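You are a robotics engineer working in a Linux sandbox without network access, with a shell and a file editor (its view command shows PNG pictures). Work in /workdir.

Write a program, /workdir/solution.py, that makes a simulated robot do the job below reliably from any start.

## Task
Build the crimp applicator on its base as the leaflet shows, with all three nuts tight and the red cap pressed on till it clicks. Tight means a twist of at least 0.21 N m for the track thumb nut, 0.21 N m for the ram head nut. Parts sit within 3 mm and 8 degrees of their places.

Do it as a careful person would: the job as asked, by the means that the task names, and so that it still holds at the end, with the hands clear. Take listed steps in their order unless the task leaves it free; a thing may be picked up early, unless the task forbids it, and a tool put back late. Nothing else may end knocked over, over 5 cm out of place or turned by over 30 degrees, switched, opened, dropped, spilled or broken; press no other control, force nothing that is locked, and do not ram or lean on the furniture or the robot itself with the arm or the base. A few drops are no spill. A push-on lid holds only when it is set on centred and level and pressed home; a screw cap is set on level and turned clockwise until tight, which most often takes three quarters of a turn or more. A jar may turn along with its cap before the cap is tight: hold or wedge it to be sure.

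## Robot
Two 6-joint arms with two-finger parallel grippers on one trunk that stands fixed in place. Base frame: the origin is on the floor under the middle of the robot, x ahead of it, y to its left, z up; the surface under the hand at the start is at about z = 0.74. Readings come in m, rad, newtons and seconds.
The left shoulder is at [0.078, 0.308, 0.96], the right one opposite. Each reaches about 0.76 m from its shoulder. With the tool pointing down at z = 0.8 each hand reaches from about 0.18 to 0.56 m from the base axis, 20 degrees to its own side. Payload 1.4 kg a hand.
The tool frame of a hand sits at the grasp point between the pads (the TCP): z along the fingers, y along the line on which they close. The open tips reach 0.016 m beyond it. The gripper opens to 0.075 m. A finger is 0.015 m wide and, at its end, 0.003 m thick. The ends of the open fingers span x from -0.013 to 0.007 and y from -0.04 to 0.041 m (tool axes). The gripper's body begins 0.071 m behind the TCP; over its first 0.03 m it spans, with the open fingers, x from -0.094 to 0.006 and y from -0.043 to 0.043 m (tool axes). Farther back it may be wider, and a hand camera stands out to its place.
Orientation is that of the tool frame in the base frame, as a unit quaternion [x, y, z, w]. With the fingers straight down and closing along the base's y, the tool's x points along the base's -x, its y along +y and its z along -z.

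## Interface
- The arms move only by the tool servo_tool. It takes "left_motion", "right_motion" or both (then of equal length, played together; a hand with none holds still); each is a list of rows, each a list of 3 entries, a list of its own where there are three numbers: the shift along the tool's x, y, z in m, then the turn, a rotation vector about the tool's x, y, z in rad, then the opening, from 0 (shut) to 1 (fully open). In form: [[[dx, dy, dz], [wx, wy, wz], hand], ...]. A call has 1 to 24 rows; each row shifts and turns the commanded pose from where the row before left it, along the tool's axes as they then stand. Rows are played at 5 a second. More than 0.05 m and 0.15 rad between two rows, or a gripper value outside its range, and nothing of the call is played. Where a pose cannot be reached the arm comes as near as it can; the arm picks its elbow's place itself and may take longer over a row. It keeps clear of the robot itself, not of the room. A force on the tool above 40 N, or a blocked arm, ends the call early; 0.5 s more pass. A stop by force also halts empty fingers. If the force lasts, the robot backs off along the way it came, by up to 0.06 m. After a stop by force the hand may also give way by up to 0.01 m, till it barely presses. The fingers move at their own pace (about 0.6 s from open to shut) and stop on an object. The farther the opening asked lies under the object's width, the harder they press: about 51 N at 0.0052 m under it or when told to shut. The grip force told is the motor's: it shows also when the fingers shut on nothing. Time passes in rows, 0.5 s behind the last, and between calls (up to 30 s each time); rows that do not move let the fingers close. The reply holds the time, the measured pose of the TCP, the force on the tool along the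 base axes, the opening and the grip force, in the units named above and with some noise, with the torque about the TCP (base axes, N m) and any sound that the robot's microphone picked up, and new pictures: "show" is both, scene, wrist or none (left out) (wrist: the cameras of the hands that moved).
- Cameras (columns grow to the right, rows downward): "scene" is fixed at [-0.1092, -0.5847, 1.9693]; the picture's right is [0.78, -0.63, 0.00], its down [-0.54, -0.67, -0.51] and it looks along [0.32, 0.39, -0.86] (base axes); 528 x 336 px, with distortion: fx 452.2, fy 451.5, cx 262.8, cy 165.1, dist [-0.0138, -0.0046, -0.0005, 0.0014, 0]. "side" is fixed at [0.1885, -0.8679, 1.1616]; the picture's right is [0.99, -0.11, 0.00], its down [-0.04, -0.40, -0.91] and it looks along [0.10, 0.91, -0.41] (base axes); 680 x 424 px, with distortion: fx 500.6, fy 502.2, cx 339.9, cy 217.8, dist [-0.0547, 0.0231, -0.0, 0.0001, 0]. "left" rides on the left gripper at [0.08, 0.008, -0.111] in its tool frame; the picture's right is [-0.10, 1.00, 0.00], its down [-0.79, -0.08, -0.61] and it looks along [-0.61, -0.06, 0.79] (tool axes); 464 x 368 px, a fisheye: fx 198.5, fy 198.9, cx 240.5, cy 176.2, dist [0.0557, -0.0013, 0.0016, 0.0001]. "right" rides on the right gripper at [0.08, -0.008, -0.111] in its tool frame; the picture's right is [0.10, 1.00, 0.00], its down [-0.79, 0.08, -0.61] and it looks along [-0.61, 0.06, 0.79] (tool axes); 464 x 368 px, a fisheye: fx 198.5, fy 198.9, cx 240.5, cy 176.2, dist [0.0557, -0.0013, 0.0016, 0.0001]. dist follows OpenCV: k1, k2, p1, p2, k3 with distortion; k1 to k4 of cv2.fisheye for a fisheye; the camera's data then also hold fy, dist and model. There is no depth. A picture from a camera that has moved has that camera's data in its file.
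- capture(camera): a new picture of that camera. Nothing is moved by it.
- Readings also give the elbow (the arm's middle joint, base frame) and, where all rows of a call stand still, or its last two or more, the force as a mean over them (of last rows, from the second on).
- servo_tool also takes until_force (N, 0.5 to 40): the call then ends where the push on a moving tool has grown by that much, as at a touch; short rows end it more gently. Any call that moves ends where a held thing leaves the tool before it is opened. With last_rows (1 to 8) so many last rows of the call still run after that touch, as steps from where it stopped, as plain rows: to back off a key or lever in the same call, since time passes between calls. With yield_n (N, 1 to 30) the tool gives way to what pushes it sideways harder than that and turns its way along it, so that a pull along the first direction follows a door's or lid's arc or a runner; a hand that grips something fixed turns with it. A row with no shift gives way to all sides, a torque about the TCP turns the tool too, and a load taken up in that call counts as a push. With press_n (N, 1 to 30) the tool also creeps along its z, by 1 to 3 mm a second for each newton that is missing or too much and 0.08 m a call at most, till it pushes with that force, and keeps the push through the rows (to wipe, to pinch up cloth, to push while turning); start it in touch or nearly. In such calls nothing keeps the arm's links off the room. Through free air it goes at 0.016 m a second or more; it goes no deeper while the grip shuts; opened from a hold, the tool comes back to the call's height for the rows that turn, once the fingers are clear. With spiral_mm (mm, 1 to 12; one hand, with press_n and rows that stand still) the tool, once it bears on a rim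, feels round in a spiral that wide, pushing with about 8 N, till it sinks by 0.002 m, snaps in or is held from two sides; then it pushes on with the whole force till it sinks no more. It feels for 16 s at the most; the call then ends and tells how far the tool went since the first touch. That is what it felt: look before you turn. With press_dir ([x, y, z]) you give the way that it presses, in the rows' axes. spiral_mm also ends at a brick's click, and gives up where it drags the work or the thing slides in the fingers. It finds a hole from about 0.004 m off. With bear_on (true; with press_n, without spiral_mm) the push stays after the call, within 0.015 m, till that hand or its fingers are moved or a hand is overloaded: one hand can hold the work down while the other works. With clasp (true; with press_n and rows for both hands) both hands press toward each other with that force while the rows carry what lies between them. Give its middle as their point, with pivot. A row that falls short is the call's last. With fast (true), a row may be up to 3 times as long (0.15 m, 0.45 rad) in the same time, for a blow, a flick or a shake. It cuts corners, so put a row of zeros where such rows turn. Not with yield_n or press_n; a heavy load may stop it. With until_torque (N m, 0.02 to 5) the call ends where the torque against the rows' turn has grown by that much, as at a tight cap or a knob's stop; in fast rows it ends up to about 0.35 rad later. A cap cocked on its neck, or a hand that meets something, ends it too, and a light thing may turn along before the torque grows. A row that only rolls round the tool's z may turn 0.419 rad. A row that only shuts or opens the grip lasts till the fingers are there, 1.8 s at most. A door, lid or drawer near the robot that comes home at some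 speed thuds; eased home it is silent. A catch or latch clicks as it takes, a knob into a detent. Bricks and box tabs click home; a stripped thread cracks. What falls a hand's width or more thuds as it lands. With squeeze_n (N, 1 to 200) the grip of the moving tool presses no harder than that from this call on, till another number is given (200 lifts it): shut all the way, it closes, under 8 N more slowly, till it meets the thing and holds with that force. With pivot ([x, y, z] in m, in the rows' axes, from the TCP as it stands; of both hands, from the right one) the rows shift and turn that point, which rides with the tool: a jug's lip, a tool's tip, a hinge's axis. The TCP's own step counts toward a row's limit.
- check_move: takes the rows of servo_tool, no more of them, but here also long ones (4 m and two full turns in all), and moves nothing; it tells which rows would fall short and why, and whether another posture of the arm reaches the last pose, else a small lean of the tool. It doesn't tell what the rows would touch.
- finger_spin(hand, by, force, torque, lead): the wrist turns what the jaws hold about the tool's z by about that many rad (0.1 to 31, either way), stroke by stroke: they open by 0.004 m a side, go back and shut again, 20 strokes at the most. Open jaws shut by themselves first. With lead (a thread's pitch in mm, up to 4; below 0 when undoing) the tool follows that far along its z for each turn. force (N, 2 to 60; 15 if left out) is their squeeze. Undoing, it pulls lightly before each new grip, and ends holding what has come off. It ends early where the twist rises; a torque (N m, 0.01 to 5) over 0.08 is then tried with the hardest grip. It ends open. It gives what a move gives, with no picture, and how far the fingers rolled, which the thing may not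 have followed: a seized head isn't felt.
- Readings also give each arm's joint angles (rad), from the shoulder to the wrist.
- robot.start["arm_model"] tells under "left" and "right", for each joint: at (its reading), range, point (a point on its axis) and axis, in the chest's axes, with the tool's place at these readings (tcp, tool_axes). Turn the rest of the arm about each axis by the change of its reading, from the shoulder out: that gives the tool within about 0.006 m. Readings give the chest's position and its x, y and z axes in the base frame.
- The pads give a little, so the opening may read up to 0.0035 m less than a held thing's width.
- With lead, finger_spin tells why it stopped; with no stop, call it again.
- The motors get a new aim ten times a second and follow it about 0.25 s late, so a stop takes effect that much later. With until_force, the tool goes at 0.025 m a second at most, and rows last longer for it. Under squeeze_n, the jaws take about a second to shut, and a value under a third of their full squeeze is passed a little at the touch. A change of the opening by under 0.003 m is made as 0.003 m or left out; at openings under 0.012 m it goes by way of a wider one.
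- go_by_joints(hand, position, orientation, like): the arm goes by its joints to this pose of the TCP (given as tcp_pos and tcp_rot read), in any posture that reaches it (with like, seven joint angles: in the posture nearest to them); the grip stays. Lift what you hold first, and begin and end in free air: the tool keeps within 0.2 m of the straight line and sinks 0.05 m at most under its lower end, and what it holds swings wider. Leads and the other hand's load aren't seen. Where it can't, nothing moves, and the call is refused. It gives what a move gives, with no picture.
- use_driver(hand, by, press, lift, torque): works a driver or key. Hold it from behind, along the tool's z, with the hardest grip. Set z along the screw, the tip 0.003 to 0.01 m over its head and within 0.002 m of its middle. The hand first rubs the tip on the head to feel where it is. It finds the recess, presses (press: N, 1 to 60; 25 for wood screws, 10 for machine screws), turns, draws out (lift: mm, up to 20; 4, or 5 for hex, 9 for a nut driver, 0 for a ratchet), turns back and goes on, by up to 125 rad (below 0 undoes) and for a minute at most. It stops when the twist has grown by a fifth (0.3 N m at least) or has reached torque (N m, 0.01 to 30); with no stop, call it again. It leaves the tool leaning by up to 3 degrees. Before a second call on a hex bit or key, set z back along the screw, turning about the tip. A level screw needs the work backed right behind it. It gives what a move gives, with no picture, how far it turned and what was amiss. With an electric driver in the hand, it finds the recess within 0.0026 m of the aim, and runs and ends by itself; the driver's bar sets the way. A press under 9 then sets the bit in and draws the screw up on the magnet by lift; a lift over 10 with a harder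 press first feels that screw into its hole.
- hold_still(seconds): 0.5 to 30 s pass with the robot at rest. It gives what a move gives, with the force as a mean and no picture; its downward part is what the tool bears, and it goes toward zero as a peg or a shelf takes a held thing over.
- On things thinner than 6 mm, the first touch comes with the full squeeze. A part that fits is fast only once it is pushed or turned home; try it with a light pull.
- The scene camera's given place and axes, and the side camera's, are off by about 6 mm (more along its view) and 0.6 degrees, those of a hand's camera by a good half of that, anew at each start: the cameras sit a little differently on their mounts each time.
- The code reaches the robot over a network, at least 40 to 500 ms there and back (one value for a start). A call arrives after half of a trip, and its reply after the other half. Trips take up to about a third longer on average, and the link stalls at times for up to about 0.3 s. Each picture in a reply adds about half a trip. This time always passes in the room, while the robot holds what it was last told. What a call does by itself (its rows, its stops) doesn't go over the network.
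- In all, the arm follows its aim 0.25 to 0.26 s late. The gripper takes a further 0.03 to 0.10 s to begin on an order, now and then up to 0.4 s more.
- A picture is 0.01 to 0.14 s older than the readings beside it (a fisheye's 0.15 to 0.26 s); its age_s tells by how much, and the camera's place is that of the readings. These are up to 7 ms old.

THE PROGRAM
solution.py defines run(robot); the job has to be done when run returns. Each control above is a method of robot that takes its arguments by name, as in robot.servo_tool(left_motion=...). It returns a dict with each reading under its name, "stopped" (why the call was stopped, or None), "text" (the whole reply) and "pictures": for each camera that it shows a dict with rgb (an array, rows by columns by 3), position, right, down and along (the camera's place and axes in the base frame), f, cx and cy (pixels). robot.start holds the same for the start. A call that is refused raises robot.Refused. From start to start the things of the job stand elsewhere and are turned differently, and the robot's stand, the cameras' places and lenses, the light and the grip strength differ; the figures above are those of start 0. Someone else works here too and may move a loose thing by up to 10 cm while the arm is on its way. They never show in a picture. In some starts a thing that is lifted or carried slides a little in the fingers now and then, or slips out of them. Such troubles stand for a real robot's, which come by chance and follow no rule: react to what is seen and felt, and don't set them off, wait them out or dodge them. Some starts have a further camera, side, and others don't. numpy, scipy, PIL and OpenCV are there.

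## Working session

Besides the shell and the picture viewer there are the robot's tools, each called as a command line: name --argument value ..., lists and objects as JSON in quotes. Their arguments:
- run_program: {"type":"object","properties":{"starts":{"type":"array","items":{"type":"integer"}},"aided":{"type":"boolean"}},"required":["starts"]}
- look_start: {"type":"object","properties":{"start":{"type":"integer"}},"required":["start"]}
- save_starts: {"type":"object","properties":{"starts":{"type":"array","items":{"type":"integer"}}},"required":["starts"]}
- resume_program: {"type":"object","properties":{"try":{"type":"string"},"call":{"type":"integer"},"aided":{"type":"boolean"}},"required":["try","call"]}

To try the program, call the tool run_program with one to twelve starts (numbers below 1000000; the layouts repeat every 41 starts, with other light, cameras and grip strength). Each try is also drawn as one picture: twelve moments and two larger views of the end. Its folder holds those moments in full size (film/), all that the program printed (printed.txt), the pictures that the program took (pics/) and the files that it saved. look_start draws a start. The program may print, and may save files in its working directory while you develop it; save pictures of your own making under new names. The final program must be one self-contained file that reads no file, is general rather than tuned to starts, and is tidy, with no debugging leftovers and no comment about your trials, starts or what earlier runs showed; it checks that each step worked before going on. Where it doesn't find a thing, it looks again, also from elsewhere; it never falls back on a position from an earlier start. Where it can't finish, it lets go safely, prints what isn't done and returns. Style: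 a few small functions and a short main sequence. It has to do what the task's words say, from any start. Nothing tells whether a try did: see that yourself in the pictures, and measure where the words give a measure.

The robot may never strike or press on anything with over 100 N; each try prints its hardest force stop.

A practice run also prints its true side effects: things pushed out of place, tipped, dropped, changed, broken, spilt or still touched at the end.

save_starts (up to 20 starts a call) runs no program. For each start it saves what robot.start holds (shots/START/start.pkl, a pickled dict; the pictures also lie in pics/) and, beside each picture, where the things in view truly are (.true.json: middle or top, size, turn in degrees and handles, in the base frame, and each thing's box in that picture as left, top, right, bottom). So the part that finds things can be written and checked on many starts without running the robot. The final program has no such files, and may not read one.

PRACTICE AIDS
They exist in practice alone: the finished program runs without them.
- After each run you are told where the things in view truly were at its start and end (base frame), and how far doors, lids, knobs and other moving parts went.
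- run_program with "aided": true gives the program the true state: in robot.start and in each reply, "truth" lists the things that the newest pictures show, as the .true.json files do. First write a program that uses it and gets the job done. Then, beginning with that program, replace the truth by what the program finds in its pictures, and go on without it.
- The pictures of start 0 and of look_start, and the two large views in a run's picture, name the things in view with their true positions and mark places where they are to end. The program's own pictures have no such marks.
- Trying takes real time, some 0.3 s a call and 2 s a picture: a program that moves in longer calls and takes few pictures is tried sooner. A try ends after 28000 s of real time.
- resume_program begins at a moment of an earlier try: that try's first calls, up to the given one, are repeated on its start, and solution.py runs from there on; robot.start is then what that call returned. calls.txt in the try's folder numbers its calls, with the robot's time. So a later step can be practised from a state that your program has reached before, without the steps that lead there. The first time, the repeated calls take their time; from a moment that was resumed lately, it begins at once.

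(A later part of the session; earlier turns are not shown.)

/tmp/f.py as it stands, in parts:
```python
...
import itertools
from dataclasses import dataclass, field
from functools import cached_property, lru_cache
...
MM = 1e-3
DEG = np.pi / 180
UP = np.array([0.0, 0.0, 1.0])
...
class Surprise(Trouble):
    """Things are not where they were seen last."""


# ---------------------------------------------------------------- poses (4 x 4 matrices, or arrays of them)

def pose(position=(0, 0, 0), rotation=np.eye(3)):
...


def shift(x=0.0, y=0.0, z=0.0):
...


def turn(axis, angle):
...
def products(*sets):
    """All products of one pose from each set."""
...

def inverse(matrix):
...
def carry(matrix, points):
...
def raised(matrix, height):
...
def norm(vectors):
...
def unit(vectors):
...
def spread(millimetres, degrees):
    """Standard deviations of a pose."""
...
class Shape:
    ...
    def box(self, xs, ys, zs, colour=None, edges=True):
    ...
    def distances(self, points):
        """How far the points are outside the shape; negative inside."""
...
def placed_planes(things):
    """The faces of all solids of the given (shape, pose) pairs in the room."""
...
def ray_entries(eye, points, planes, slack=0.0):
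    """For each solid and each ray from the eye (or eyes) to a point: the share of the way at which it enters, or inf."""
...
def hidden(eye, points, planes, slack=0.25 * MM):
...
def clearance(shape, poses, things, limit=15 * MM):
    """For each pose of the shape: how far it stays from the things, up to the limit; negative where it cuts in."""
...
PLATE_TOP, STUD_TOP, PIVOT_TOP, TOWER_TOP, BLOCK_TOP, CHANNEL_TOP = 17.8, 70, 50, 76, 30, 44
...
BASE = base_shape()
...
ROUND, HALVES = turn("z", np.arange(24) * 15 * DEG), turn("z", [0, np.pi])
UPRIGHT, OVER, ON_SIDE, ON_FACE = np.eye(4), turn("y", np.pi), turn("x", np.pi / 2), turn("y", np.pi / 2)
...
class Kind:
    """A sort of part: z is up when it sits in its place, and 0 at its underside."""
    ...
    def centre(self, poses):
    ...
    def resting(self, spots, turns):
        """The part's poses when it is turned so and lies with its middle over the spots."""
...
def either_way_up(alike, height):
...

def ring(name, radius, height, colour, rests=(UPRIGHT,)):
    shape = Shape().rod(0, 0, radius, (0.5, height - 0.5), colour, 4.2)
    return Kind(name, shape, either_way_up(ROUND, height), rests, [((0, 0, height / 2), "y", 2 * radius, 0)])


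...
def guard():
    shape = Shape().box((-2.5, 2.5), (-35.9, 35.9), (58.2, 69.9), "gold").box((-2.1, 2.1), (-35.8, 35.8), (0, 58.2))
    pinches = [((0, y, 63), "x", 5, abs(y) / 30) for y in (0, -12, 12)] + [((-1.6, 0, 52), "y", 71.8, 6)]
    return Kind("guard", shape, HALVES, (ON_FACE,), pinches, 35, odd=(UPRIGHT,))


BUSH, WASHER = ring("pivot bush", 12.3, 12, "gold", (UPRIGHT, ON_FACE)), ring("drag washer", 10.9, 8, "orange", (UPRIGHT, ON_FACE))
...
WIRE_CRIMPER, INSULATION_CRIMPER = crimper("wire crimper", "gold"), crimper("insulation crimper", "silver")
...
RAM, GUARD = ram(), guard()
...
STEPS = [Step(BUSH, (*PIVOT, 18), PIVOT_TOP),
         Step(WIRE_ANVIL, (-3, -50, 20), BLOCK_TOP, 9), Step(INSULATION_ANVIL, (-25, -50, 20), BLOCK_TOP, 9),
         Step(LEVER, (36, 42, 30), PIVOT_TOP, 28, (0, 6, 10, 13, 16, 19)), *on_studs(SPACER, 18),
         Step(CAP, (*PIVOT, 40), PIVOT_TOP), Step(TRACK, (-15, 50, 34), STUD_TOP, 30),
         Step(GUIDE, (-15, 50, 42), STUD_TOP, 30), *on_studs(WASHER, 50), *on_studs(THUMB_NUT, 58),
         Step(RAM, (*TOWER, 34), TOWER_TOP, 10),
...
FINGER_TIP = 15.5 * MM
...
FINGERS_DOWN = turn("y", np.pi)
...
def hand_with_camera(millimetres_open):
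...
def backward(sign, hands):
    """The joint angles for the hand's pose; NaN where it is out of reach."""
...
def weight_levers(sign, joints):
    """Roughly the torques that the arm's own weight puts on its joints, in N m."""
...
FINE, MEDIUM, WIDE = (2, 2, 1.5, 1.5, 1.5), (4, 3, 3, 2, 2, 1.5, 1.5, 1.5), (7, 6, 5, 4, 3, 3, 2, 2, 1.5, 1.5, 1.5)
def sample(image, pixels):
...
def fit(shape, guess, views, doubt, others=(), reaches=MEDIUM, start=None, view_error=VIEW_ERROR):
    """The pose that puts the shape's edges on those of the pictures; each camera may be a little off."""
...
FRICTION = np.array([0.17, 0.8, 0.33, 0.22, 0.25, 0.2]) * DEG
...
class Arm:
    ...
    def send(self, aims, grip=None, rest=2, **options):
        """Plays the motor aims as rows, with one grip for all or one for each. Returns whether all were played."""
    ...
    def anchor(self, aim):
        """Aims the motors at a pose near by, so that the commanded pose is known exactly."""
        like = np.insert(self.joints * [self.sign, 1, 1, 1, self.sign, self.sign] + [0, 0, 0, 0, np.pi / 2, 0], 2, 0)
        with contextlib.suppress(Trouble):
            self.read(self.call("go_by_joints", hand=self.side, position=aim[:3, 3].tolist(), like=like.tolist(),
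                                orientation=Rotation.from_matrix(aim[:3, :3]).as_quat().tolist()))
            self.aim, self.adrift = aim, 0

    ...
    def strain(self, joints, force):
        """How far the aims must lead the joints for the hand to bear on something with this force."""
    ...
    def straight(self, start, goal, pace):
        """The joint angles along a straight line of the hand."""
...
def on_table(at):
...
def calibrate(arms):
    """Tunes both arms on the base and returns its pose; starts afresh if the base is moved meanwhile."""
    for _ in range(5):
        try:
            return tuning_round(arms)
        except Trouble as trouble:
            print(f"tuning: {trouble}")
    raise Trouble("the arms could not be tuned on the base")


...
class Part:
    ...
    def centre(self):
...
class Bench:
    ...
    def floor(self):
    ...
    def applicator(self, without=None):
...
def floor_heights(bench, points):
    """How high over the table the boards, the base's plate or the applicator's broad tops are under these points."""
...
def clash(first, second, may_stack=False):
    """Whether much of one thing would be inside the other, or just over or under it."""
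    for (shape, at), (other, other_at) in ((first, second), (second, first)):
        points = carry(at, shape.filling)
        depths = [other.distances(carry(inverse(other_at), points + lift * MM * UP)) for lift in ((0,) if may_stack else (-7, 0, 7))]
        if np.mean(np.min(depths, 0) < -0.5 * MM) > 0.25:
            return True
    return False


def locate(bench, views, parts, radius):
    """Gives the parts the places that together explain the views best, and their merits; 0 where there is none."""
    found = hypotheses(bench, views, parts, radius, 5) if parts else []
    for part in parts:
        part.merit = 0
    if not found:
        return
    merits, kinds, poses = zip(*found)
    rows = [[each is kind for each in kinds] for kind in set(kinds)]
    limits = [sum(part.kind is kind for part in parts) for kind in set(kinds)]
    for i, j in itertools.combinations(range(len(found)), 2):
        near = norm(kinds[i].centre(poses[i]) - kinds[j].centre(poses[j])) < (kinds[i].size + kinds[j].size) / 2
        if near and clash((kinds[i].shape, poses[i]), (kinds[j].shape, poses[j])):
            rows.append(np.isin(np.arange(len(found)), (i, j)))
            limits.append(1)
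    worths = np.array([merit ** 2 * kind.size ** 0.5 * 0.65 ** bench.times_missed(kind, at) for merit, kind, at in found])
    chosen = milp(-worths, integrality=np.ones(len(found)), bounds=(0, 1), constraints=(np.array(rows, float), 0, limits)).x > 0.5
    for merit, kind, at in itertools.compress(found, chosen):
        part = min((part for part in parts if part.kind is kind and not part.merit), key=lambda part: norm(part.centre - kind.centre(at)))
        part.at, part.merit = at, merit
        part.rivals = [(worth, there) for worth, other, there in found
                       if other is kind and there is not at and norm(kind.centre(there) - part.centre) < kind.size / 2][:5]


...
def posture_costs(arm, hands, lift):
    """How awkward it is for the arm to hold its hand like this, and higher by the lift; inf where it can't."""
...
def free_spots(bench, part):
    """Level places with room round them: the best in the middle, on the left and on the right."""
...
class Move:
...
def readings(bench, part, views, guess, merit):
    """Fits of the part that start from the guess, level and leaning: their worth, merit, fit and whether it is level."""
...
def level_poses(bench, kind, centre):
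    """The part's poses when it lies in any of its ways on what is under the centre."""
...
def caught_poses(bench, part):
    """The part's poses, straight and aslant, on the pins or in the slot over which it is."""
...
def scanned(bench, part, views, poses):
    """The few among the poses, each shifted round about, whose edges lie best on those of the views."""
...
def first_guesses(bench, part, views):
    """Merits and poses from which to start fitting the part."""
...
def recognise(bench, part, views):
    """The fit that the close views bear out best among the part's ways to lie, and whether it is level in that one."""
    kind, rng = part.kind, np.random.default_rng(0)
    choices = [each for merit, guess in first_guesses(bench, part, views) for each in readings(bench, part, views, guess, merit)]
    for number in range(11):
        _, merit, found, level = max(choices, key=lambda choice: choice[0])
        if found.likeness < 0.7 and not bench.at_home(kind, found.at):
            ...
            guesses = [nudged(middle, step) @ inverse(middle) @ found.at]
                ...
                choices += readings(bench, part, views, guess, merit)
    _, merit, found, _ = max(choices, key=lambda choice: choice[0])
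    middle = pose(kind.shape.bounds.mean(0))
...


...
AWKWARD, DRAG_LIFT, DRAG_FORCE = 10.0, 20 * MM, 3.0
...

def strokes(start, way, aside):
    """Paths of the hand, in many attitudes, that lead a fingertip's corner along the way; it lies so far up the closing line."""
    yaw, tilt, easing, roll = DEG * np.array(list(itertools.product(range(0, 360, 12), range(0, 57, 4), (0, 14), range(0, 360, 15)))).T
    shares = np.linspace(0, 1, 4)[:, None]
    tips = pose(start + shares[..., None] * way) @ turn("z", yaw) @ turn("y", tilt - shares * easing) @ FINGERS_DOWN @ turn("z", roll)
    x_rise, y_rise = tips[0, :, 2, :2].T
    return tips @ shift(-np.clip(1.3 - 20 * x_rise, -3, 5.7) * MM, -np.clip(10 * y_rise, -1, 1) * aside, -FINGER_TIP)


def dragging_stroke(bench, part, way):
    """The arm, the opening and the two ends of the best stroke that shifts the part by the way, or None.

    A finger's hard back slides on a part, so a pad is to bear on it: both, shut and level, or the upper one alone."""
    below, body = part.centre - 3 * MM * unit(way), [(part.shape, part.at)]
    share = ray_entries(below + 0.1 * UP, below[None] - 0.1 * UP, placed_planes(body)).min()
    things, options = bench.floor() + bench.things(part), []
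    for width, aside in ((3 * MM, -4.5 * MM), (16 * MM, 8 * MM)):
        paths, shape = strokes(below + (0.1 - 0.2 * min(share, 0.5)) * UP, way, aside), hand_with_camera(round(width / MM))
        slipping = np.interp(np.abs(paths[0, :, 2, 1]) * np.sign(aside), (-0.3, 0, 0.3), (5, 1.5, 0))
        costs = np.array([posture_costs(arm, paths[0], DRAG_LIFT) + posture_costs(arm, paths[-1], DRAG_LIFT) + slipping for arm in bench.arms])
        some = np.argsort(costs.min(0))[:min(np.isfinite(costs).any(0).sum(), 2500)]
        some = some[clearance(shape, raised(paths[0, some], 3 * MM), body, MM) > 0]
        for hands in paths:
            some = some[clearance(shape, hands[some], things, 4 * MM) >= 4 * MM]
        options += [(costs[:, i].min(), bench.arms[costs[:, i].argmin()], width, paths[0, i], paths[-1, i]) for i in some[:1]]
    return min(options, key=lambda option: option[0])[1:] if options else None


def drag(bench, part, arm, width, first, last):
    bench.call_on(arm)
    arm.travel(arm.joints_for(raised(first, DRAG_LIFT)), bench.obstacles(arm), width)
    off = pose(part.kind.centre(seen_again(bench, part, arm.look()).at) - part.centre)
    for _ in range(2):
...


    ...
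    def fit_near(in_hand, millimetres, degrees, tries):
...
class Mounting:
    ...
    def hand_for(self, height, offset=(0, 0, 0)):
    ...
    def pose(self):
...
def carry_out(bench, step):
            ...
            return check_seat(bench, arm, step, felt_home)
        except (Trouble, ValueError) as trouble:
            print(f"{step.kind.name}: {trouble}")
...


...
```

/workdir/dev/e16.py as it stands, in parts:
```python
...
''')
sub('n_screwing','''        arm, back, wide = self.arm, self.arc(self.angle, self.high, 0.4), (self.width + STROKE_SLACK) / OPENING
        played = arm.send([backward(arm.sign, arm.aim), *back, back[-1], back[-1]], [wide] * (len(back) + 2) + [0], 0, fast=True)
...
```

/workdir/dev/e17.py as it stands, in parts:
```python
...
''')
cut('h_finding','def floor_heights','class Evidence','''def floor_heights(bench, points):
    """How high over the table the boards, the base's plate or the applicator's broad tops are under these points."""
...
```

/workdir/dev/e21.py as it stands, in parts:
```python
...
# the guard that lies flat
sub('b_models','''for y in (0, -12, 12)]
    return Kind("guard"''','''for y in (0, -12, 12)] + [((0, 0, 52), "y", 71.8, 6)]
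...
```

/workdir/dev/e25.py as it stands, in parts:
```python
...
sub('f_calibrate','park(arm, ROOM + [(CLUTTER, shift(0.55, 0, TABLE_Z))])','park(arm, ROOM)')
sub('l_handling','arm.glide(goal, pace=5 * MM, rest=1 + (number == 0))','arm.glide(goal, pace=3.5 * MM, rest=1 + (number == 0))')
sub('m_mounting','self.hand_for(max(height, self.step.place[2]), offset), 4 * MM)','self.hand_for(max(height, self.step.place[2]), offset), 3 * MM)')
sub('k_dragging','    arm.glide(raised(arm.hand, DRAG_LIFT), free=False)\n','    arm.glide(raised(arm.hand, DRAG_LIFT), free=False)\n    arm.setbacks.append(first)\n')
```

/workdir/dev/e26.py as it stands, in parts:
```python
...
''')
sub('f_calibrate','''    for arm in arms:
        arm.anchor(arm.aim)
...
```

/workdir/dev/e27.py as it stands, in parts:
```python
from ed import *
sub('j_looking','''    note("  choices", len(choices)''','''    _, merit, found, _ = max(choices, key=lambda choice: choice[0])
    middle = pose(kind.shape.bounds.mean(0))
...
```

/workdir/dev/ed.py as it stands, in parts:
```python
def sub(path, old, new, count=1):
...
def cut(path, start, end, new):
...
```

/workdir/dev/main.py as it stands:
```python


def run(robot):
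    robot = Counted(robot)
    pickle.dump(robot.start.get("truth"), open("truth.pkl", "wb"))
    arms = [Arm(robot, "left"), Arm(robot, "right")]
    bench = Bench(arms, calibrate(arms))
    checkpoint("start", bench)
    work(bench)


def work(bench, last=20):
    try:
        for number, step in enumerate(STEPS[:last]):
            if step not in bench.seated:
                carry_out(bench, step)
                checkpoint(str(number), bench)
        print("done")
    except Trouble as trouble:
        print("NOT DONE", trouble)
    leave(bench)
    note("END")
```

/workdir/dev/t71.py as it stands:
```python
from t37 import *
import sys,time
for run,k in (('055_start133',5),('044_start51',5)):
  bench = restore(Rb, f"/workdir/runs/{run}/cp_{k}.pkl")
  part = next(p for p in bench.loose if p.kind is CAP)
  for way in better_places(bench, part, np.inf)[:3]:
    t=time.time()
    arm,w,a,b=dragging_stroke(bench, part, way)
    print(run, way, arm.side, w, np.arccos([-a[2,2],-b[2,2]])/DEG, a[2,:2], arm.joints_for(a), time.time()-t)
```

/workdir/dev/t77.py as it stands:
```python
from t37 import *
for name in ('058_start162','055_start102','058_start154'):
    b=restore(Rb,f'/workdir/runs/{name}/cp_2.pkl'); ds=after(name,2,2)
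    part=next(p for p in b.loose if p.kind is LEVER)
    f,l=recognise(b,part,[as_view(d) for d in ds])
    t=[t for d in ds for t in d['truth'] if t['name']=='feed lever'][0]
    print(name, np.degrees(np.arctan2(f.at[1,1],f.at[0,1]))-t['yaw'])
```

```bash
cd /workdir; grep -n "FINE" src/*.py; grep -n "weight_levers" src/*.py; awk 'length>125 {print NR": "$0}' /tmp/f.py; sed -n 75,263p src/a_geometry.py
```

```text
src/d_vision.py:7:FINE, MEDIUM, WIDE = (2, 2, 1.5, 1.5, 1.5), (4, 3, 3, 2, 2, 1.5, 1.5, 1.5), (7, 6, 5, 4, 3, 3, 2, 2, 1.5, 1.5, 1.5)
src/c_hand.py:93:def weight_levers(sign, joints):
src/e_arm.py:59:        return tuning[:6] + tuning[6:12] * weight_levers(self.sign, joints) - tuning[12:18] * slack + offsets
282:         for xs, ys in (((-54.85, -41.15), (outer, floor)), ((-54.85, -50.6), (inner, floor)), ((-45.4, -41.15), (inner, floor))):
405:     return Kind(name, shape, HALVES, (UPRIGHT, ON_FACE, ON_SIDE), [((0, 0, 19), "x", 8, 0), ((0, 0, 17), "y", 18, 0.3)], slop=1)
410:     return Kind(name, shape, HALVES, (ON_FACE,), [((0, 0, 51), "x", 10, 0), ((0, 0, 51), "y", 26, 0)], 52, 0.5, odd=(UPRIGHT,))
419:     return Kind("ram", shape, UPRIGHT[None], (*turn("x", [86 * DEG, -86 * DEG]), turn("y", -45.3 * DEG)), pinches, 55, 3.4, 0)
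428: BUSH, WASHER = ring("pivot bush", 12.3, 12, "gold", (UPRIGHT, ON_FACE)), ring("drag washer", 10.9, 8, "orange", (UPRIGHT, ON_FACE))
444:     (RAM, (78, 87.5, 9.8)), (GUARD, (-37.5, -63, 10)), (WIRE_CRIMPER, (92, -2.5, 9.9)), (INSULATION_CRIMPER, (92, -72.5, 9.9)),
525:     camera = [(x, y, z) for x, z in ((68, -110), (80, -101), (91, -101), (102, -118), (102, -136), (68, -136)) for y in (-22, 22)]
696:         patch = sample(self.image, pixels[:, None, None] + steps[:, None] * normals[:, None, None] + steps * along[:, None, None])
778:     likeness = sum(views[i].agreement(carry(seen_at[i], edges[i][0]), edges[i][1] @ seen_at[i][:3, :3].T).sum() for i in parts)
882:         return sum(2.0 * (norm((hands - bad)[:, :2, 3]) < 0.045) * (norm((hands - bad)[:, :3, :3].reshape(-1, 9)) < 0.3) for bad in self.setbacks)
1014:         count = max(8 * norm(steps[:, :3]).max() / pace, 8 * norm(steps[:, 3:]).max() / 0.13, np.abs(goal - start).max() / 0.11)
1301:         return [(BASE, self.base)] + [(step.kind.shape, self.base @ step.seat) for step in self.seated if step is not without]
1323:         ways = {step: kind.centre(at) - kind.centre(self.base @ step.seat) for step in STEPS if step.kind is kind and step not in self.seated}
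1344:             slid = fit(BASE, self.base, [view], spread(3, 0.5), others, MEDIUM, view.slid(BASE, self.base, 11, others, (0,)), error)
1382:         for low, high in ((corners.min(0), corners.max(0)) for corners in shape.corners if np.ptp(corners, axis=0)[:2].min() > 15 * MM):
1482:     depths = np.min([(points @ planes[:, :3].T + planes[:, 3]).max(1) for planes, colour in zip(shape.planes, shape.colours) if colour], 0)
1560:         near = np.any([norm((volume.spots - part.centre)[..., :2]) < radius + kind.size / 8 for part in parts if part.kind is kind], 0)
1573:         depths = [other.distances(carry(inverse(other_at), points + lift * MM * UP)) for lift in ((0,) if may_stack else (-7, 0, 7))]
1595:     chosen = milp(-worths, integrality=np.ones(len(found)), bounds=(0, 1), constraints=(np.array(rows, float), 0, limits)).x > 0.5
1597:         part = min((part for part in parts if part.kind is kind and not part.merit), key=lambda part: norm(part.centre - kind.centre(at)))
1910:     shown = np.array([arm.would_see(hand[None], points)[0] & ~hidden(eye, points, screens, -4 * MM) for hand, eye in zip(hands, eyes)])
1990:     return [at for way in kind.ways for at in kind.resting(spot, ROUND[:1 if kind.is_round and abs(way[2, 2]) > 0.9 else None] @ way)]
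2027:         for at in scanned(bench, part, views, caught_poses(bench, part)) + scanned(bench, part, views, level_poses(bench, kind, part.centre)):
2028:             known.append((max([0.25] + [merit for merit, other in found if norm(kind.centre(other) - kind.centre(at)) < kind.size / 3]), at))
2035:     choices = [each for merit, guess in first_guesses(bench, part, views) for each in readings(bench, part, views, guess, merit)]
2093:         even = np.ptp(floor_heights(bench, carry(at, kind.shape.vertices))) == 0 and kind.centre(at)[2] < part.centre[2] + 2 * MM
2100:     """Paths of the hand, in many attitudes, that lead a fingertip's corner along the way; it lies so far up the closing line."""
2101:     yaw, tilt, easing, roll = DEG * np.array(list(itertools.product(range(0, 360, 12), range(0, 57, 4), (0, 14), range(0, 360, 15)))).T
2103:     tips = pose(start + shares[..., None] * way) @ turn("z", yaw) @ turn("y", tilt - shares * easing) @ FINGERS_DOWN @ turn("z", roll)
2118:         costs = np.array([posture_costs(arm, paths[0], DRAG_LIFT) + posture_costs(arm, paths[-1], DRAG_LIFT) + slipping for arm in bench.arms])
2123:         options += [(costs[:, i].min(), bench.arms[costs[:, i].argmin()], width, paths[0, i], paths[-1, i]) for i in some[:1]]
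2173:         slid = fit_near(part.in_hand, *(((7, 0.5, 7), (1, 5, 1.5), 40) if part.tries > 1 else ((4, 0.5, 3), (1, 7, 1.5), 16)))
2270:     poses = products(pose(free_spots(bench, part)), ROUND, part.kind.resting(np.zeros(3), np.array(part.kind.rests)), part.kind.alike[::2])
2390:         path = self.arm.straight(self.hand_for(self.height, offset), self.hand_for(max(height, self.step.place[2]), offset), 3 * MM)
2477:     seat, others = raised(base @ step.seat, rise), [(shape, base @ inverse(bench.base) @ at) for shape, at in bench.applicator(step)]
2478:     fits = [fit(step.kind.shape, raised(seat, height * MM), [view], spread((0.4, 0.4, 0.8), (1.5, 1.5, 1.5)), others, (3, 2, 2, 1.5, 1.5))
2560:         return path[1:] + arm.droop + FRICTION * np.sign(np.diff(path, axis=0)) + [arm.strain(each, -force * UP) for each in path[1:]]
2567:             played = arm.send([backward(arm.sign, arm.aim), *back, back[-1], back[-1]], [wide] * (len(back) + 2) + [0], 0, fast=True)
2639:             part.at, part.merit, part.fell = (landings[0], 0.3, landings[0]) if len(landings) else (on_table(arm.hand), 0, None)
def gap(to, start):
    """The step that nudges one pose to another."""
    twist = Rotation.from_matrix(to[..., :3, :3] @ np.swapaxes(start[..., :3, :3], -1, -2)).as_rotvec()
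    return np.concatenate([to[..., :3, 3] - start[..., :3, 3], twist], -1)


def raised(matrix, height):
    return shift(z=height) @ matrix


def norm(vectors):
    return np.sqrt(np.einsum("...i,...i", vectors, np.conj(vectors)).real)


def unit(vectors):
    return vectors / (norm(vectors)[..., None] + 1e-12)


def angle_between(a, b):
    return np.arccos(np.clip(np.sum(unit(a) * unit(b), -1), -1, 1))


def heading(matrix):
    return np.arctan2(matrix[1, 0], matrix[0, 0])


def spread(millimetres, degrees):
    """Standard deviations of a pose."""
    return np.r_[np.broadcast_to(millimetres, 3) * MM, np.broadcast_to(degrees, 3) * DEG]


def swayed(at, frame, spreads):
    """The steps that a pose takes when the frame to which it is fixed strays along and about each of its axes."""
    lever = np.eye(6)
    lever[:3, 3:] = np.cross(np.eye(3), at[:3, 3] - frame[:3, 3]).T
    return lever @ np.kron(np.eye(2), frame[:3, :3]) * spreads


# ---------------------------------------------------------------- shapes (given in mm)

class Shape:
    """A rigid thing as convex solids, with points along the edges that a camera can see."""
    SPACING = 2.0 * MM
    FACES = 14

    def __init__(self):
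        self.planes = np.zeros((0, self.FACES, 4))
        self.corners, self.rods, self.colours, self.creases = [], [], [], []
        self.points, self.tangents = np.zeros((0, 3)), np.zeros((0, 3))

    def add_edge(self, points, tangents):
        self.points = np.vstack([self.points, points])
        self.tangents = np.vstack([self.tangents, unit(tangents)])
        return self

    def line(self, *corners):
        corners = np.array(corners, float) * MM
        for a, b in zip(corners, corners[1:]):
            steps = norm(b - a) / self.SPACING
            count = max(1, round(min(steps, 2 * np.sqrt(steps) + 3)))
            along = (np.arange(count)[:, None] + 0.75) / (count + 0.5)
            self.add_edge(a + along * (b - a), np.tile(b - a, (count, 1)))
        return self

    def circle(self, x, y, radius, z):
        angles = np.linspace(0, 2 * np.pi, max(10, round(2 * np.pi * radius * MM / self.SPACING)), endpoint=False)
        cos, sin = np.cos(angles), np.sin(angles)
        points = np.c_[x + radius * cos, y + radius * sin, np.full(len(cos), z)] * MM
        return self.add_edge(points, np.c_[-sin, cos, 0 * cos])

    def slot(self, x, y, size_x, size_y, z):
        signs = ((-1, -1), (1, -1), (1, 1), (-1, 1), (-1, -1))
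        return self.line(*[(x + a * size_x / 2, y + b * size_y / 2, z) for a, b in signs])

    def solid(self, corners, colour=None, edges=True):
        corners = np.array(corners, float)
        hull = ConvexHull(corners)
        planes = hull.equations[np.unique(hull.equations.round(3) + 0.0, axis=0, return_index=True)[1]]
        padded = np.tile([0, 0, 0, -1.0], (self.FACES, 1))
        padded[:len(planes)] = planes * [1, 1, 1, MM]
        self.planes = np.concatenate([self.planes, padded[None]])
        self.corners.append(corners * MM)
        self.colours.append(colour)
        for face, others in enumerate(hull.neighbors):
            for other in others[others > face]:
                if hull.equations[face, :3] @ hull.equations[other, :3] < 0.98:
                    ends = corners[np.intersect1d(hull.simplices[face], hull.simplices[other])]
                    self.creases.append(ends * MM)
                    if edges:
                        self.line(*ends)
        return self

    def box(self, xs, ys, zs, colour=None, edges=True):
        return self.solid(list(itertools.product(xs, ys, zs)), colour, edges)

    def rod(self, x, y, radius, zs, colour=None, bore=0):
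        angles = np.arange(12) * np.pi / 6
        self.solid([(x + radius * np.cos(a), y + radius * np.sin(a), z) for a in angles for z in zs], colour, False)
        self.rods.append(np.array([x, y, radius, *zs]) * MM)
        for z in zs:
            self.circle(x, y, radius, z)
            if bore:
                self.circle(x, y, bore, z)
        return self

    @cached_property
    def vertices(self):
        return np.vstack(self.corners)

    @cached_property
    def bounds(self):
        return np.array([self.vertices.min(0), self.vertices.max(0)])

    @cached_property
    def probes(self):
        """Points all along the solids' edges, for telling whether two things touch."""
        points = np.vstack([np.linspace(a, b, 2 + int(norm(b - a) / (5 * MM))) for a, b in self.creases])
        return points[np.unique(np.round(points / (2 * MM)), axis=0, return_index=True)[1]]

    def distances(self, points):
        """How far the points are outside the shape; negative inside."""
        return (self.planes[..., :3] @ points.T + self.planes[..., 3:]).max(1).min(0)

    @cached_property
    def filling(self):
        points = np.random.default_rng(0).uniform(*self.bounds, (1500, 3))
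        return points[self.distances(points) < 0][:80]

    def outline(self, eye):
        """Edge points and tangents, with the flanks of the round solids as seen from the eye."""
        points, tangents = [self.points], [self.tangents]
        for x, y, radius, low, high in self.rods:
            offset = eye[:2] - (x, y)
            if norm(offset) > 1.5 * radius:
                count = max(2, round((high - low) / self.SPACING))
                heights = low + (np.arange(count) + 0.5) * (high - low) / count
                for side in (-1, 1):
                    angle = np.arctan2(offset[1], offset[0]) + side * np.arccos(radius / norm(offset))
                    flank = (x + radius * np.cos(angle), y + radius * np.sin(angle))
                    points.append(np.c_[np.tile(flank, (count, 1)), heights])
                    tangents.append(np.tile(UP, (count, 1)))
        return np.vstack(points), np.vstack(tangents)


def placed_planes(things):
    """The faces of all solids of the given (shape, pose) pairs in the room."""
    return np.concatenate([shape.planes @ inverse(at) for shape, at in things] + [np.zeros((0, Shape.FACES, 4))])


def ray_entries(eye, points, planes, slack=0.0):
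    """For each solid and each ray from the eye (or eyes) to a point: the share of the way at which it enters, or inf."""
    start = (planes[..., :3] @ np.atleast_2d(eye).T + planes[..., 3:] + slack).astype(np.float32)
    rate = planes[..., :3].astype(np.float32) @ (points - eye).astype(np.float32).T
    with np.errstate(divide="ignore", invalid="ignore"):
        share = -start / rate
    enter = np.where(rate < 0, share, 0).max(1)
    leave = np.where(rate >= 0, share, np.inf).min(1)
    return np.where(enter < leave, enter, np.inf)


def hidden(eye, points, planes, slack=0.25 * MM):
    return (ray_entries(eye, points, planes, slack) < 1).any(0)


def nearest_solid(shape, relative, points, limit):
    """For each relative pose: how near the points come to the shape's solids, up to the limit."""
    placed = carry(relative.astype(np.float32), points.astype(np.float32))
    rows, columns = np.nonzero(((placed > shape.bounds[0] - limit) & (placed < shape.bounds[1] + limit)).all(-1))
    placed, result = placed[rows, columns], np.full(len(relative), limit)
    for planes, corners in zip(shape.planes, shape.corners):
        near = ((placed > corners.min(0) - limit) & (placed < corners.max(0) + limit)).all(-1)
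        np.minimum.at(result, rows[near], (placed[near] @ planes[:, :3].T + planes[:, 3]).max(-1))
    return result


def clearance(shape, poses, things, limit=15 * MM):
    """For each pose of the shape: how far it stays from the things, up to the limit; negative where it cuts in."""
    result = np.full(len(poses), limit)
    for other, at in things:
        relative = inverse(at) @ poses
        corners = carry(relative, shape.vertices)
        near = ((corners.max(1) > other.bounds[0] - limit) & (corners.min(1) < other.bounds[1] + limit)).all(-1)
        near &= result > -3 * MM
        if near.any():
            distance = nearest_solid(other, relative[near], shape.probes, limit)
            if len(other.probes) < 3000:
                distance = np.minimum(distance, nearest_solid(shape, inverse(relative[near]), other.probes, limit))
            result[near] = np.minimum(result[near], distance)
    return result
```

```bash
cd /workdir; cat src/d_vision.py | sed -n '1,12p;150,201p'; cd dev; cat > e28.py <<'E'
from ed import *
sub('a_geometry','from dataclasses import dataclass, field','from dataclasses import dataclass')
sub('a_geometry','''    """Things are not where they were seen last."""
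''','''    """Things are not where they were seen last."""


MISHAPS = (Trouble, ValueError, IndexError)  # the last two come from a choice among no poses at all
''')
sub('d_vision','FINE, MEDIUM, WIDE = (2, 2, 1.5, 1.5, 1.5), ','MEDIUM, WIDE = ')
sub('c_hand','def weight_levers(sign, joints)','def weight_levers(joints)')
sub('e_arm','weight_levers(self.sign, joints)','weight_levers(joints)')
sub('h_finding','merits, kinds, poses = zip(*found)','_, kinds, poses = zip(*found)')
sub('j_looking','        _, merit, found, level = max(choices','        _, merit, found, _ = max(choices')
sub('f_calibrate','except Trouble as trouble:','except MISHAPS as trouble:')
sub('p_job','except (Trouble, ValueError) as trouble:','except MISHAPS as trouble:')
sub('p_job','contextlib.suppress(Trouble)','contextlib.suppress(*MISHAPS)',2)
# long lines
sub('b_models','''        for xs, ys in (((-54.85, -41.15), (outer, floor)), ((-54.85, -50.6), (inner, floor)), ((-45.4, -41.15), (inner, floor))):
            base.box(xs, ys, (PLATE_TOP, CHANNEL_TOP), edges=False)''','''        for xs, y in (((-54.85, -41.15), outer), ((-54.85, -50.6), inner), ((-45.4, -41.15), inner)):
            base.box(xs, (y, floor), (PLATE_TOP, CHANNEL_TOP), edges=False)''')
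sub('b_models','''    return Kind(name, shape, HALVES, (UPRIGHT, ON_FACE, ON_SIDE), [((0, 0, 19), "x", 8, 0), ((0, 0, 17), "y", 18, 0.3)], slop=1)''',
'''    pinches = [((0, 0, 19), "x", 8, 0), ((0, 0, 17), "y", 18, 0.3)]
    return Kind(name, shape, HALVES, (UPRIGHT, ON_FACE, ON_SIDE), pinches, slop=1)''')
sub('b_models','''    return Kind(name, shape, HALVES, (ON_FACE,), [((0, 0, 51), "x", 10, 0), ((0, 0, 51), "y", 26, 0)], 52, 0.5, odd=(UPRIGHT,))''',
'''    pinches = [((0, 0, 51), "x", 10, 0), ((0, 0, 51), "y", 26, 0)]
    return Kind(name, shape, HALVES, (ON_FACE,), pinches, lift=52, weight=0.5, odd=(UPRIGHT,))''')
sub('b_models','''    return Kind("ram", shape, UPRIGHT[None], (*turn("x", [86 * DEG, -86 * DEG]), turn("y", -45.3 * DEG)), pinches, 55, 3.4, 0)''',
'''    rests = (*turn("x", [86 * DEG, -86 * DEG]), turn("y", -45.3 * DEG))
    return Kind("ram", shape, UPRIGHT[None], rests, pinches, lift=55, weight=3.4, slop=0)''')
sub('b_models','pinches, 35, odd=','pinches, lift=35, odd=')
sub('b_models','''BUSH, WASHER = ring("pivot bush", 12.3, 12, "gold", (UPRIGHT, ON_FACE)), ring("drag washer", 10.9, 8, "orange", (UPRIGHT, ON_FACE))
SPACER = ring("track spacer", 9.9, 16, "silver", (UPRIGHT, ON_FACE))''','''BUSH, WASHER = ring("pivot bush", 12.3, 12, "gold"), ring("drag washer", 10.9, 8, "orange")
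SPACER = ring("track spacer", 9.9, 16, "silver")''')
sub('b_models','def ring(name, radius, height, colour, rests=(UPRIGHT,)):','def ring(name, radius, height, colour):')
sub('b_models','either_way_up(ROUND, height), rests, [','either_way_up(ROUND, height), (UPRIGHT, ON_FACE), [')
sub('b_models','''    (RAM, (78, 87.5, 9.8)), (GUARD, (-37.5, -63, 10)), (WIRE_CRIMPER, (92, -2.5, 9.9)), (INSULATION_CRIMPER, (92, -72.5, 9.9)),
''','''    (RAM, (78, 87.5, 9.8)), (GUARD, (-37.5, -63, 10)),
    (WIRE_CRIMPER, (92, -2.5, 9.9)), (INSULATION_CRIMPER, (92, -72.5, 9.9)),
''')
sub('c_hand','''    camera = [(x, y, z) for x, z in ((68, -110), (80, -101), (91, -101), (102, -118), (102, -136), (68, -136)) for y in (-22, 22)]
''','''    outline = ((68, -110), (80, -101), (91, -101), (102, -118), (102, -136), (68, -136))
    camera = [(x, y, z) for x, z in outline for y in (-22, 22)]
''')
sub('d_vision','''        patch = sample(self.image, pixels[:, None, None] + steps[:, None] * normals[:, None, None] + steps * along[:, None, None])
''','''        grid = pixels[:, None, None] + steps[:, None] * normals[:, None, None] + steps * along[:, None, None]
        patch = sample(self.image, grid)
''')
sub('d_vision','''edges[i][1] @ seen_at[i][:3, :3].T).sum() for i in parts)''','''edges[i][1] @ seen_at[i][:3, :3].T).sum()
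                   for i in parts)''')
sub('e_arm','''        return sum(2.0 * (norm((hands - bad)[:, :2, 3]) < 0.045) * (norm((hands - bad)[:, :3, :3].reshape(-1, 9)) < 0.3) for bad in self.setbacks)''',
'''        return sum(2.0 * (norm(apart[:, :2, 3]) < 0.045) * (norm(apart[:, :3, :3].reshape(-1, 9)) < 0.3)
                   for apart in (hands - bad for bad in self.setbacks))''')
sub('e_arm','''        count = max(8 * norm(steps[:, :3]).max() / pace, 8 * norm(steps[:, 3:]).max() / 0.13, np.abs(goal - start).max() / 0.11)
''','''        count = max(*8 * norm(steps.reshape(-1, 2, 3)).max(0) / (pace, 0.13), np.abs(goal - start).max() / 0.11)
''')
sub('g_bench','''        return [(BASE, self.base)] + [(step.kind.shape, self.base @ step.seat) for step in self.seated if step is not without]''',
'''        seated = [(step.kind.shape, self.base @ step.seat) for step in self.seated if step is not without]
        return [(BASE, self.base), *seated]''')
sub('g_bench','''        ways = {step: kind.centre(at) - kind.centre(self.base @ step.seat) for step in STEPS if step.kind is kind and step not in self.seated}
''','''        to_do = [step for step in STEPS if step.kind is kind and step not in self.seated]
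        ways = {step: kind.centre(at) - kind.centre(self.base @ step.seat) for step in to_do}
''')
sub('g_bench','''            slid = fit(BASE, self.base, [view], spread(3, 0.5), others, MEDIUM, view.slid(BASE, self.base, 11, others, (0,)), error)
''','''            start = view.slid(BASE, self.base, 11, others, (0,))
            slid = fit(BASE, self.base, [view], spread(3, 0.5), others, MEDIUM, start, error)
''')
sub('h_finding','''        for low, high in ((corners.min(0), corners.max(0)) for corners in shape.corners if np.ptp(corners, axis=0)[:2].min() > 15 * MM):
''','''        broad = [corners for corners in shape.corners if np.ptp(corners, axis=0)[:2].min() > 15 * MM]
        for low, high in ((corners.min(0), corners.max(0)) for corners in broad):
''')
sub('h_finding','''    depths = np.min([(points @ planes[:, :3].T + planes[:, 3]).max(1) for planes, colour in zip(shape.planes, shape.colours) if colour], 0)
''','''    coloured = itertools.compress(shape.planes, shape.colours)
    depths = np.min([(points @ planes[:, :3].T + planes[:, 3]).max(1) for planes in coloured], 0)
''')
sub('h_finding','''        near = np.any([norm((volume.spots - part.centre)[..., :2]) < radius + kind.size / 8 for part in parts if part.kind is kind], 0)
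        allowed = near & (local''','''        ways = np.min([norm((volume.spots - part.centre)[..., :2]) for part in parts if part.kind is kind], 0)
        allowed = (ways < radius + kind.size / 8) & (local''')
sub('h_finding','''        depths = [other.distances(carry(inverse(other_at), points + lift * MM * UP)) for lift in ((0,) if may_stack else (-7, 0, 7))]
''','''        depths = [other.distances(carry(inverse(other_at), points + lift * MM * UP)) for lift in lifts]
''')
sub('h_finding','''    for (shape, at), (other, other_at) in ((first''','''    lifts = (0,) if may_stack else (-7, 0, 7)
    for (shape, at), (other, other_at) in ((first''')
sub('h_finding','''    chosen = milp(-worths, integrality=np.ones(len(found)), bounds=(0, 1), constraints=(np.array(rows, float), 0, limits)).x > 0.5
    for merit, kind, at in itertools.compress(found, chosen):
        part = min((part for part in parts if part.kind is kind and not part.merit), key=lambda part: norm(part.centre - kind.centre(at)))
''','''    choice = milp(-worths, integrality=np.ones(len(found)), bounds=(0, 1), constraints=(np.array(rows, float), 0, limits))
    for merit, kind, at in itertools.compress(found, choice.x > 0.5):
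        unplaced = [part for part in parts if part.kind is kind and not part.merit]
        part = min(unplaced, key=lambda part: norm(part.centre - kind.centre(at)))
''')
sub('j_looking','''& ~hidden(eye, points, screens, -4 * MM) for hand, eye in zip(hands, eyes)])''','''& ~hidden(eye, points, screens, -4 * MM)
                      for hand, eye in zip(hands, eyes)])''')
sub('j_looking','''    return [at for way in kind.ways for at in kind.resting(spot, ROUND[:1 if kind.is_round and abs(way[2, 2]) > 0.9 else None] @ way)]''',
'''    turns = [ROUND[:1 if kind.is_round and abs(way[2, 2]) > 0.9 else None] @ way for way in kind.ways]
    return list(kind.resting(spot, np.vstack(turns)))''')
sub('j_looking','''        for at in scanned(bench, part, views, caught_poses(bench, part)) + scanned(bench, part, views, level_poses(bench, kind, part.centre)):
            known.append((max([0.25] + [merit for merit, other in found if norm(kind.centre(other) - kind.centre(at)) < kind.size / 3]), at))
''','''        for poses in (caught_poses(bench, part), level_poses(bench, kind, part.centre)):
            for at in scanned(bench, part, views, poses):
                near_by = [merit for merit, other in found if norm(kind.centre(other) - kind.centre(at)) < kind.size / 3]
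                known.append((max([0.25, *near_by]), at))
''')
sub('j_looking','''    choices = [each for merit, guess in first_guesses(bench, part, views) for each in readings(bench, part, views, guess, merit)]
''','''    choices = [each for merit, guess in first_guesses(bench, part, views)
               for each in readings(bench, part, views, guess, merit)]
''')
sub('k_dragging','''        even = np.ptp(floor_heights(bench, carry(at, kind.shape.vertices))) == 0 and kind.centre(at)[2] < part.centre[2] + 2 * MM
        if even and kind.centre(at)[0] > bench''','''        floors, centre = floor_heights(bench, carry(at, kind.shape.vertices)), kind.centre(at)
        even = np.ptp(floors) == 0 and centre[2] < part.centre[2] + 2 * MM
        if even and centre[0] > bench''')
cut('k_dragging','def strokes','def drag(','''def strokes(start, way, aside):
    """The hand's paths, in many attitudes, that lead a fingertip's corner, so far up the closing line, along the way."""
    attitudes = itertools.product(range(0, 360, 12), range(0, 57, 4), (0, 14), range(0, 360, 15))
    (yaw, tilt, easing, roll), shares = DEG * np.array(list(attitudes)).T, np.linspace(0, 1, 4)[:, None]
    turns = turn("z", yaw) @ turn("y", tilt - shares * easing) @ FINGERS_DOWN @ turn("z", roll)
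    x_rise, y_rise = turns[0, :, 2, :2].T
    corners = shift(np.clip(1.3 - 20 * x_rise, -3, 5.7) * MM, np.clip(10 * y_rise, -1, 1) * aside, FINGER_TIP)
    return pose(start + shares[..., None] * way) @ turns @ inverse(corners)


def dragging_stroke(bench, part, way):
    """The arm, the opening and the two ends of the best stroke that shifts the part by the way, or None.

    A finger's hard back slides on a part, so a pad is to bear on it: both, shut and level, or the upper one alone.
    """
    below, body = part.centre - 3 * MM * unit(way), [(part.shape, part.at)]
    share = ray_entries(below + 0.1 * UP, below[None] - 0.1 * UP, placed_planes(body)).min()
    top, things, options = below + (0.1 - 0.2 * min(share, 0.5)) * UP, bench.floor() + bench.things(part), []
    for width, aside in ((3 * MM, -4.5 * MM), (16 * MM, 8 * MM)):
        paths, shape = strokes(top, way, aside), hand_with_camera(round(width / MM))
        costs = np.array([sum(posture_costs(arm, ends, DRAG_LIFT) for ends in paths[::3]) for arm in bench.arms])
        costs += np.interp(np.abs(paths[0, :, 2, 1]) * np.sign(aside), (-0.3, 0, 0.3), (5, 1.5, 0))
        some = np.argsort(costs.min(0))[:min(np.isfinite(costs).any(0).sum(), 2500)]
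        some = some[clearance(shape, raised(paths[0, some], 3 * MM), body, MM) > 0]
        for hands in paths:
            some = some[clearance(shape, hands[some], things, 4 * MM) >= 4 * MM]
        options += [(costs[:, i].min(), bench.arms[costs[:, i].argmin()], width, *paths[::3, i]) for i in some[:1]]
    return min(options, key=lambda option: option[0])[1:] if options else None


''')
sub('l_handling','''        slid = fit_near(part.in_hand, *(((7, 0.5, 7), (1, 5, 1.5), 40) if part.tries > 1 else ((4, 0.5, 3), (1, 7, 1.5), 16)))
''','''        search = ((7, 0.5, 7), (1, 5, 1.5), 40) if part.tries > 1 else ((4, 0.5, 3), (1, 7, 1.5), 16)
        slid = fit_near(part.in_hand, *search)
''')
sub('l_handling','''    poses = products(pose(free_spots(bench, part)), ROUND, part.kind.resting(np.zeros(3), np.array(part.kind.rests)), part.kind.alike[::2])
''','''    rests = part.kind.resting(np.zeros(3), np.array(part.kind.rests))
    poses = products(pose(free_spots(bench, part)), ROUND, rests, part.kind.alike[::2])
''')
sub('m_mounting','''        path = self.arm.straight(self.hand_for(self.height, offset), self.hand_for(max(height, self.step.place[2]), offset), 3 * MM)
''','''        goal = self.hand_for(max(height, self.step.place[2]), offset)
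        path = self.arm.straight(self.hand_for(self.height, offset), goal, 3 * MM)
''')
sub('m_mounting','''    seat, others = raised(base @ step.seat, rise), [(shape, base @ inverse(bench.base) @ at) for shape, at in bench.applicator(step)]
    fits = [fit(step.kind.shape, raised(seat, height * MM), [view], spread((0.4, 0.4, 0.8), (1.5, 1.5, 1.5)), others, (3, 2, 2, 1.5, 1.5))
''','''    seat, doubt = raised(base @ step.seat, rise), spread((0.4, 0.4, 0.8), 1.5)
    others = [(shape, base @ inverse(bench.base) @ at) for shape, at in bench.applicator(step)]
    fits = [fit(step.kind.shape, raised(seat, height * MM), [view], doubt, others, (3, 2, 2, 1.5, 1.5))
''')
sub('n_screwing','''        return path[1:] + arm.droop + FRICTION * np.sign(np.diff(path, axis=0)) + [arm.strain(each, -force * UP) for each in path[1:]]''',
'''        push = [arm.strain(joints, -force * UP) for joints in path[1:]]
        return path[1:] + arm.droop + FRICTION * np.sign(np.diff(path, axis=0)) + push''')
sub('n_screwing','''            played = arm.send([backward(arm.sign, arm.aim), *back, back[-1], back[-1]], [wide] * (len(back) + 2) + [0], 0, fast=True)
''','''            aims = [backward(arm.sign, arm.aim), *back, back[-1], back[-1]]
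            played = arm.send(aims, [wide] * (len(aims) - 1) + [0], rest=0, fast=True)
''')
sub('p_job','''            part.at, part.merit, part.fell = (landings[0], 0.3, landings[0]) if len(landings) else (on_table(arm.hand), 0, None)
''','''            part.fell = landings[0] if len(landings) else None
            part.at, part.merit = (on_table(arm.hand), 0) if part.fell is None else (part.fell, 0.3)
''')
E
python e28.py; cd ..; python final.py /tmp/f.py; python build.py dev/main.py; cd dev; OMP_NUM_THREADS=1 python t71.py;  OMP_NUM_THREADS=1 python t77.py
```

```text
# ---------------------------------------------------------------- pictures and edge fitting

VIEW_ERROR = spread(0.3, 0.1)
PIXEL_ERROR = 0.6
FINE, MEDIUM, WIDE = (2, 2, 1.5, 1.5, 1.5), (4, 3, 3, 2, 2, 1.5, 1.5, 1.5), (7, 6, 5, 4, 3, 3, 2, 2, 1.5, 1.5, 1.5)


def sample(image, pixels):
    flat = pixels.astype(np.float32).reshape(len(pixels), -1, 2)
    return cv2.remap(image, flat, None, cv2.INTER_LINEAR).reshape(pixels.shape[:-1] + image.shape[2:])
        return max(choices, key=lambda choice: choice[0])[1]


@dataclass
class Fit:
    at: np.ndarray
    information: np.ndarray
    support: float   # how sharply the pictures show the edges in their places, from 0 to 1
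    likeness: float  # how well the edges run as those of the pictures do, up to 1
    count: int

    @property
    def merit(self):
        return self.support + self.likeness


def fit(shape, guess, views, doubt, others=(), reaches=MEDIUM, start=None, view_error=VIEW_ERROR):
    """The pose that puts the shape's edges on those of the pictures; each camera may be a little off."""
    prior = np.diag(doubt ** -2.0) if doubt.ndim == 1 else doubt
    at = guess if start is None else start
    seen_at, edges = [at] * len(views), [None] * len(views)
    for number, reach in enumerate(reaches):
        total, pull, parts, weights = np.zeros((6, 6)), prior @ gap(guess, at), {}, [np.zeros(0)]
        for i, view in enumerate(views):
            if number % 3 == 0:
                edges[i] = view.visible(shape, seen_at[i], others)
            points, tangents = edges[i]
            if len(points) > 3:
                stiffness, force, weight = view.pull(carry(seen_at[i], points), tangents @ seen_at[i][:3, :3].T,
                                                     seen_at[i][:3, 3], reach)
                steps = swayed(at, view.at, view_error)
                error = steps @ steps.T
                give, apart = inverse(np.eye(6) + stiffness @ error), gap(seen_at[i], at)
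                total += give @ stiffness
                pull += give @ (force + stiffness @ apart)
                parts[i] = error @ give, stiffness, force + stiffness @ apart
                weights.append(weight)
        step = np.linalg.solve(total + prior, pull)
        at = nudged(at, step)
        seen_at = [nudged(at, parts[i][0] @ (parts[i][2] - parts[i][1] @ step)) if i in parts else at
                   for i in range(len(views))]
    weights = np.concatenate(weights)
    likeness = sum(views[i].agreement(carry(seen_at[i], edges[i][0]), edges[i][1] @ seen_at[i][:3, :3].T).sum() for i in parts)
    return Fit(at, total, *np.array([weights.sum(), likeness]) / max(len(weights), 1), len(weights))


def best_fit(shape, guess, views, steps, others, tries=6, view_error=VIEW_ERROR):
    """The best of several fits that start round about the guess, which may be off by the given steps."""
    prior, starts = inverse(steps @ steps.T), np.random.default_rng(0).normal(size=(tries, 6)) @ steps.T
    starts[0] = 0
    fits = [fit(shape, guess, views, prior, others, MEDIUM, nudged(guess, start), view_error) for start in starts]
    return max(fits, key=lambda found: found.support - 0.004 * gap(found.at, guess) @ prior @ gap(found.at, guess))
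lines 2743 longest 128
undefined set()
never used set()
attributes never read set()
055_start133 [-0.05  0.03  0.  ] left 0.016 [52. 38.] [-0.68  0.39] [-0.21  1.44  0.58  0.27  0.32  0.78] 1.5053613185882568
055_start133 [-0.03  0.05  0.  ] left 0.016 [52. 52.] [-0.68  0.39] [-0.21  1.43  0.6   0.26  0.32  0.77] 1.6598920822143555
055_start133 [-0.03  0.01  0.  ] left 0.003 [52. 38.] [ 0.   -0.79] [-0.17  1.36  0.87  0.02  0.03 -1.56] 1.3890984058380127
044_start51 [-0.05  0.03  0.  ] left 0.016 [52. 38.] [-0.68  0.39] [-0.22  1.43  0.61  0.25  0.3   0.75] 1.5620825290679932
044_start51 [-0.03  0.05  0.  ] left 0.016 [52. 52.] [-0.68  0.39] [-0.22  1.42  0.63  0.24  0.3   0.75] 1.5714704990386963
044_start51 [-0.03  0.01  0.  ] left 0.003 [48. 34.] [ 0.19 -0.72] [-0.18  1.36  0.84  0.11 -0.   -1.85] 1.4764149188995361
   1   choices 8 [(1.47, 0.59, 0.84, 'f', 10), (1.34, 0.5, 0.78, 'f', 10), (1.17, 0.35, 0.68, 'f', 8), (1.0, 0.34, 0.57, 'f', 7)]
058_start162 179.78187089451743
   2   choices 8 [(1.44, 0.59, 0.83, 'f', 25), (1.31, 0.5, 0.77, 'f', 25), (0.75, 0.16, 0.35, 'L', 0), (0.69, 0.15, 0.37, 'f', 9)]
055_start102 179.87184211850757
   3   choices 8 [(1.99, 0.75, 0.92, 'L', 0), (1.96, 0.75, 0.92, 'L', 0), (1.77, 0.75, 0.92, 'f', 0), (1.76, 0.61, 0.83, 'L', 0)]
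058_start154 -179.80719145934205
```

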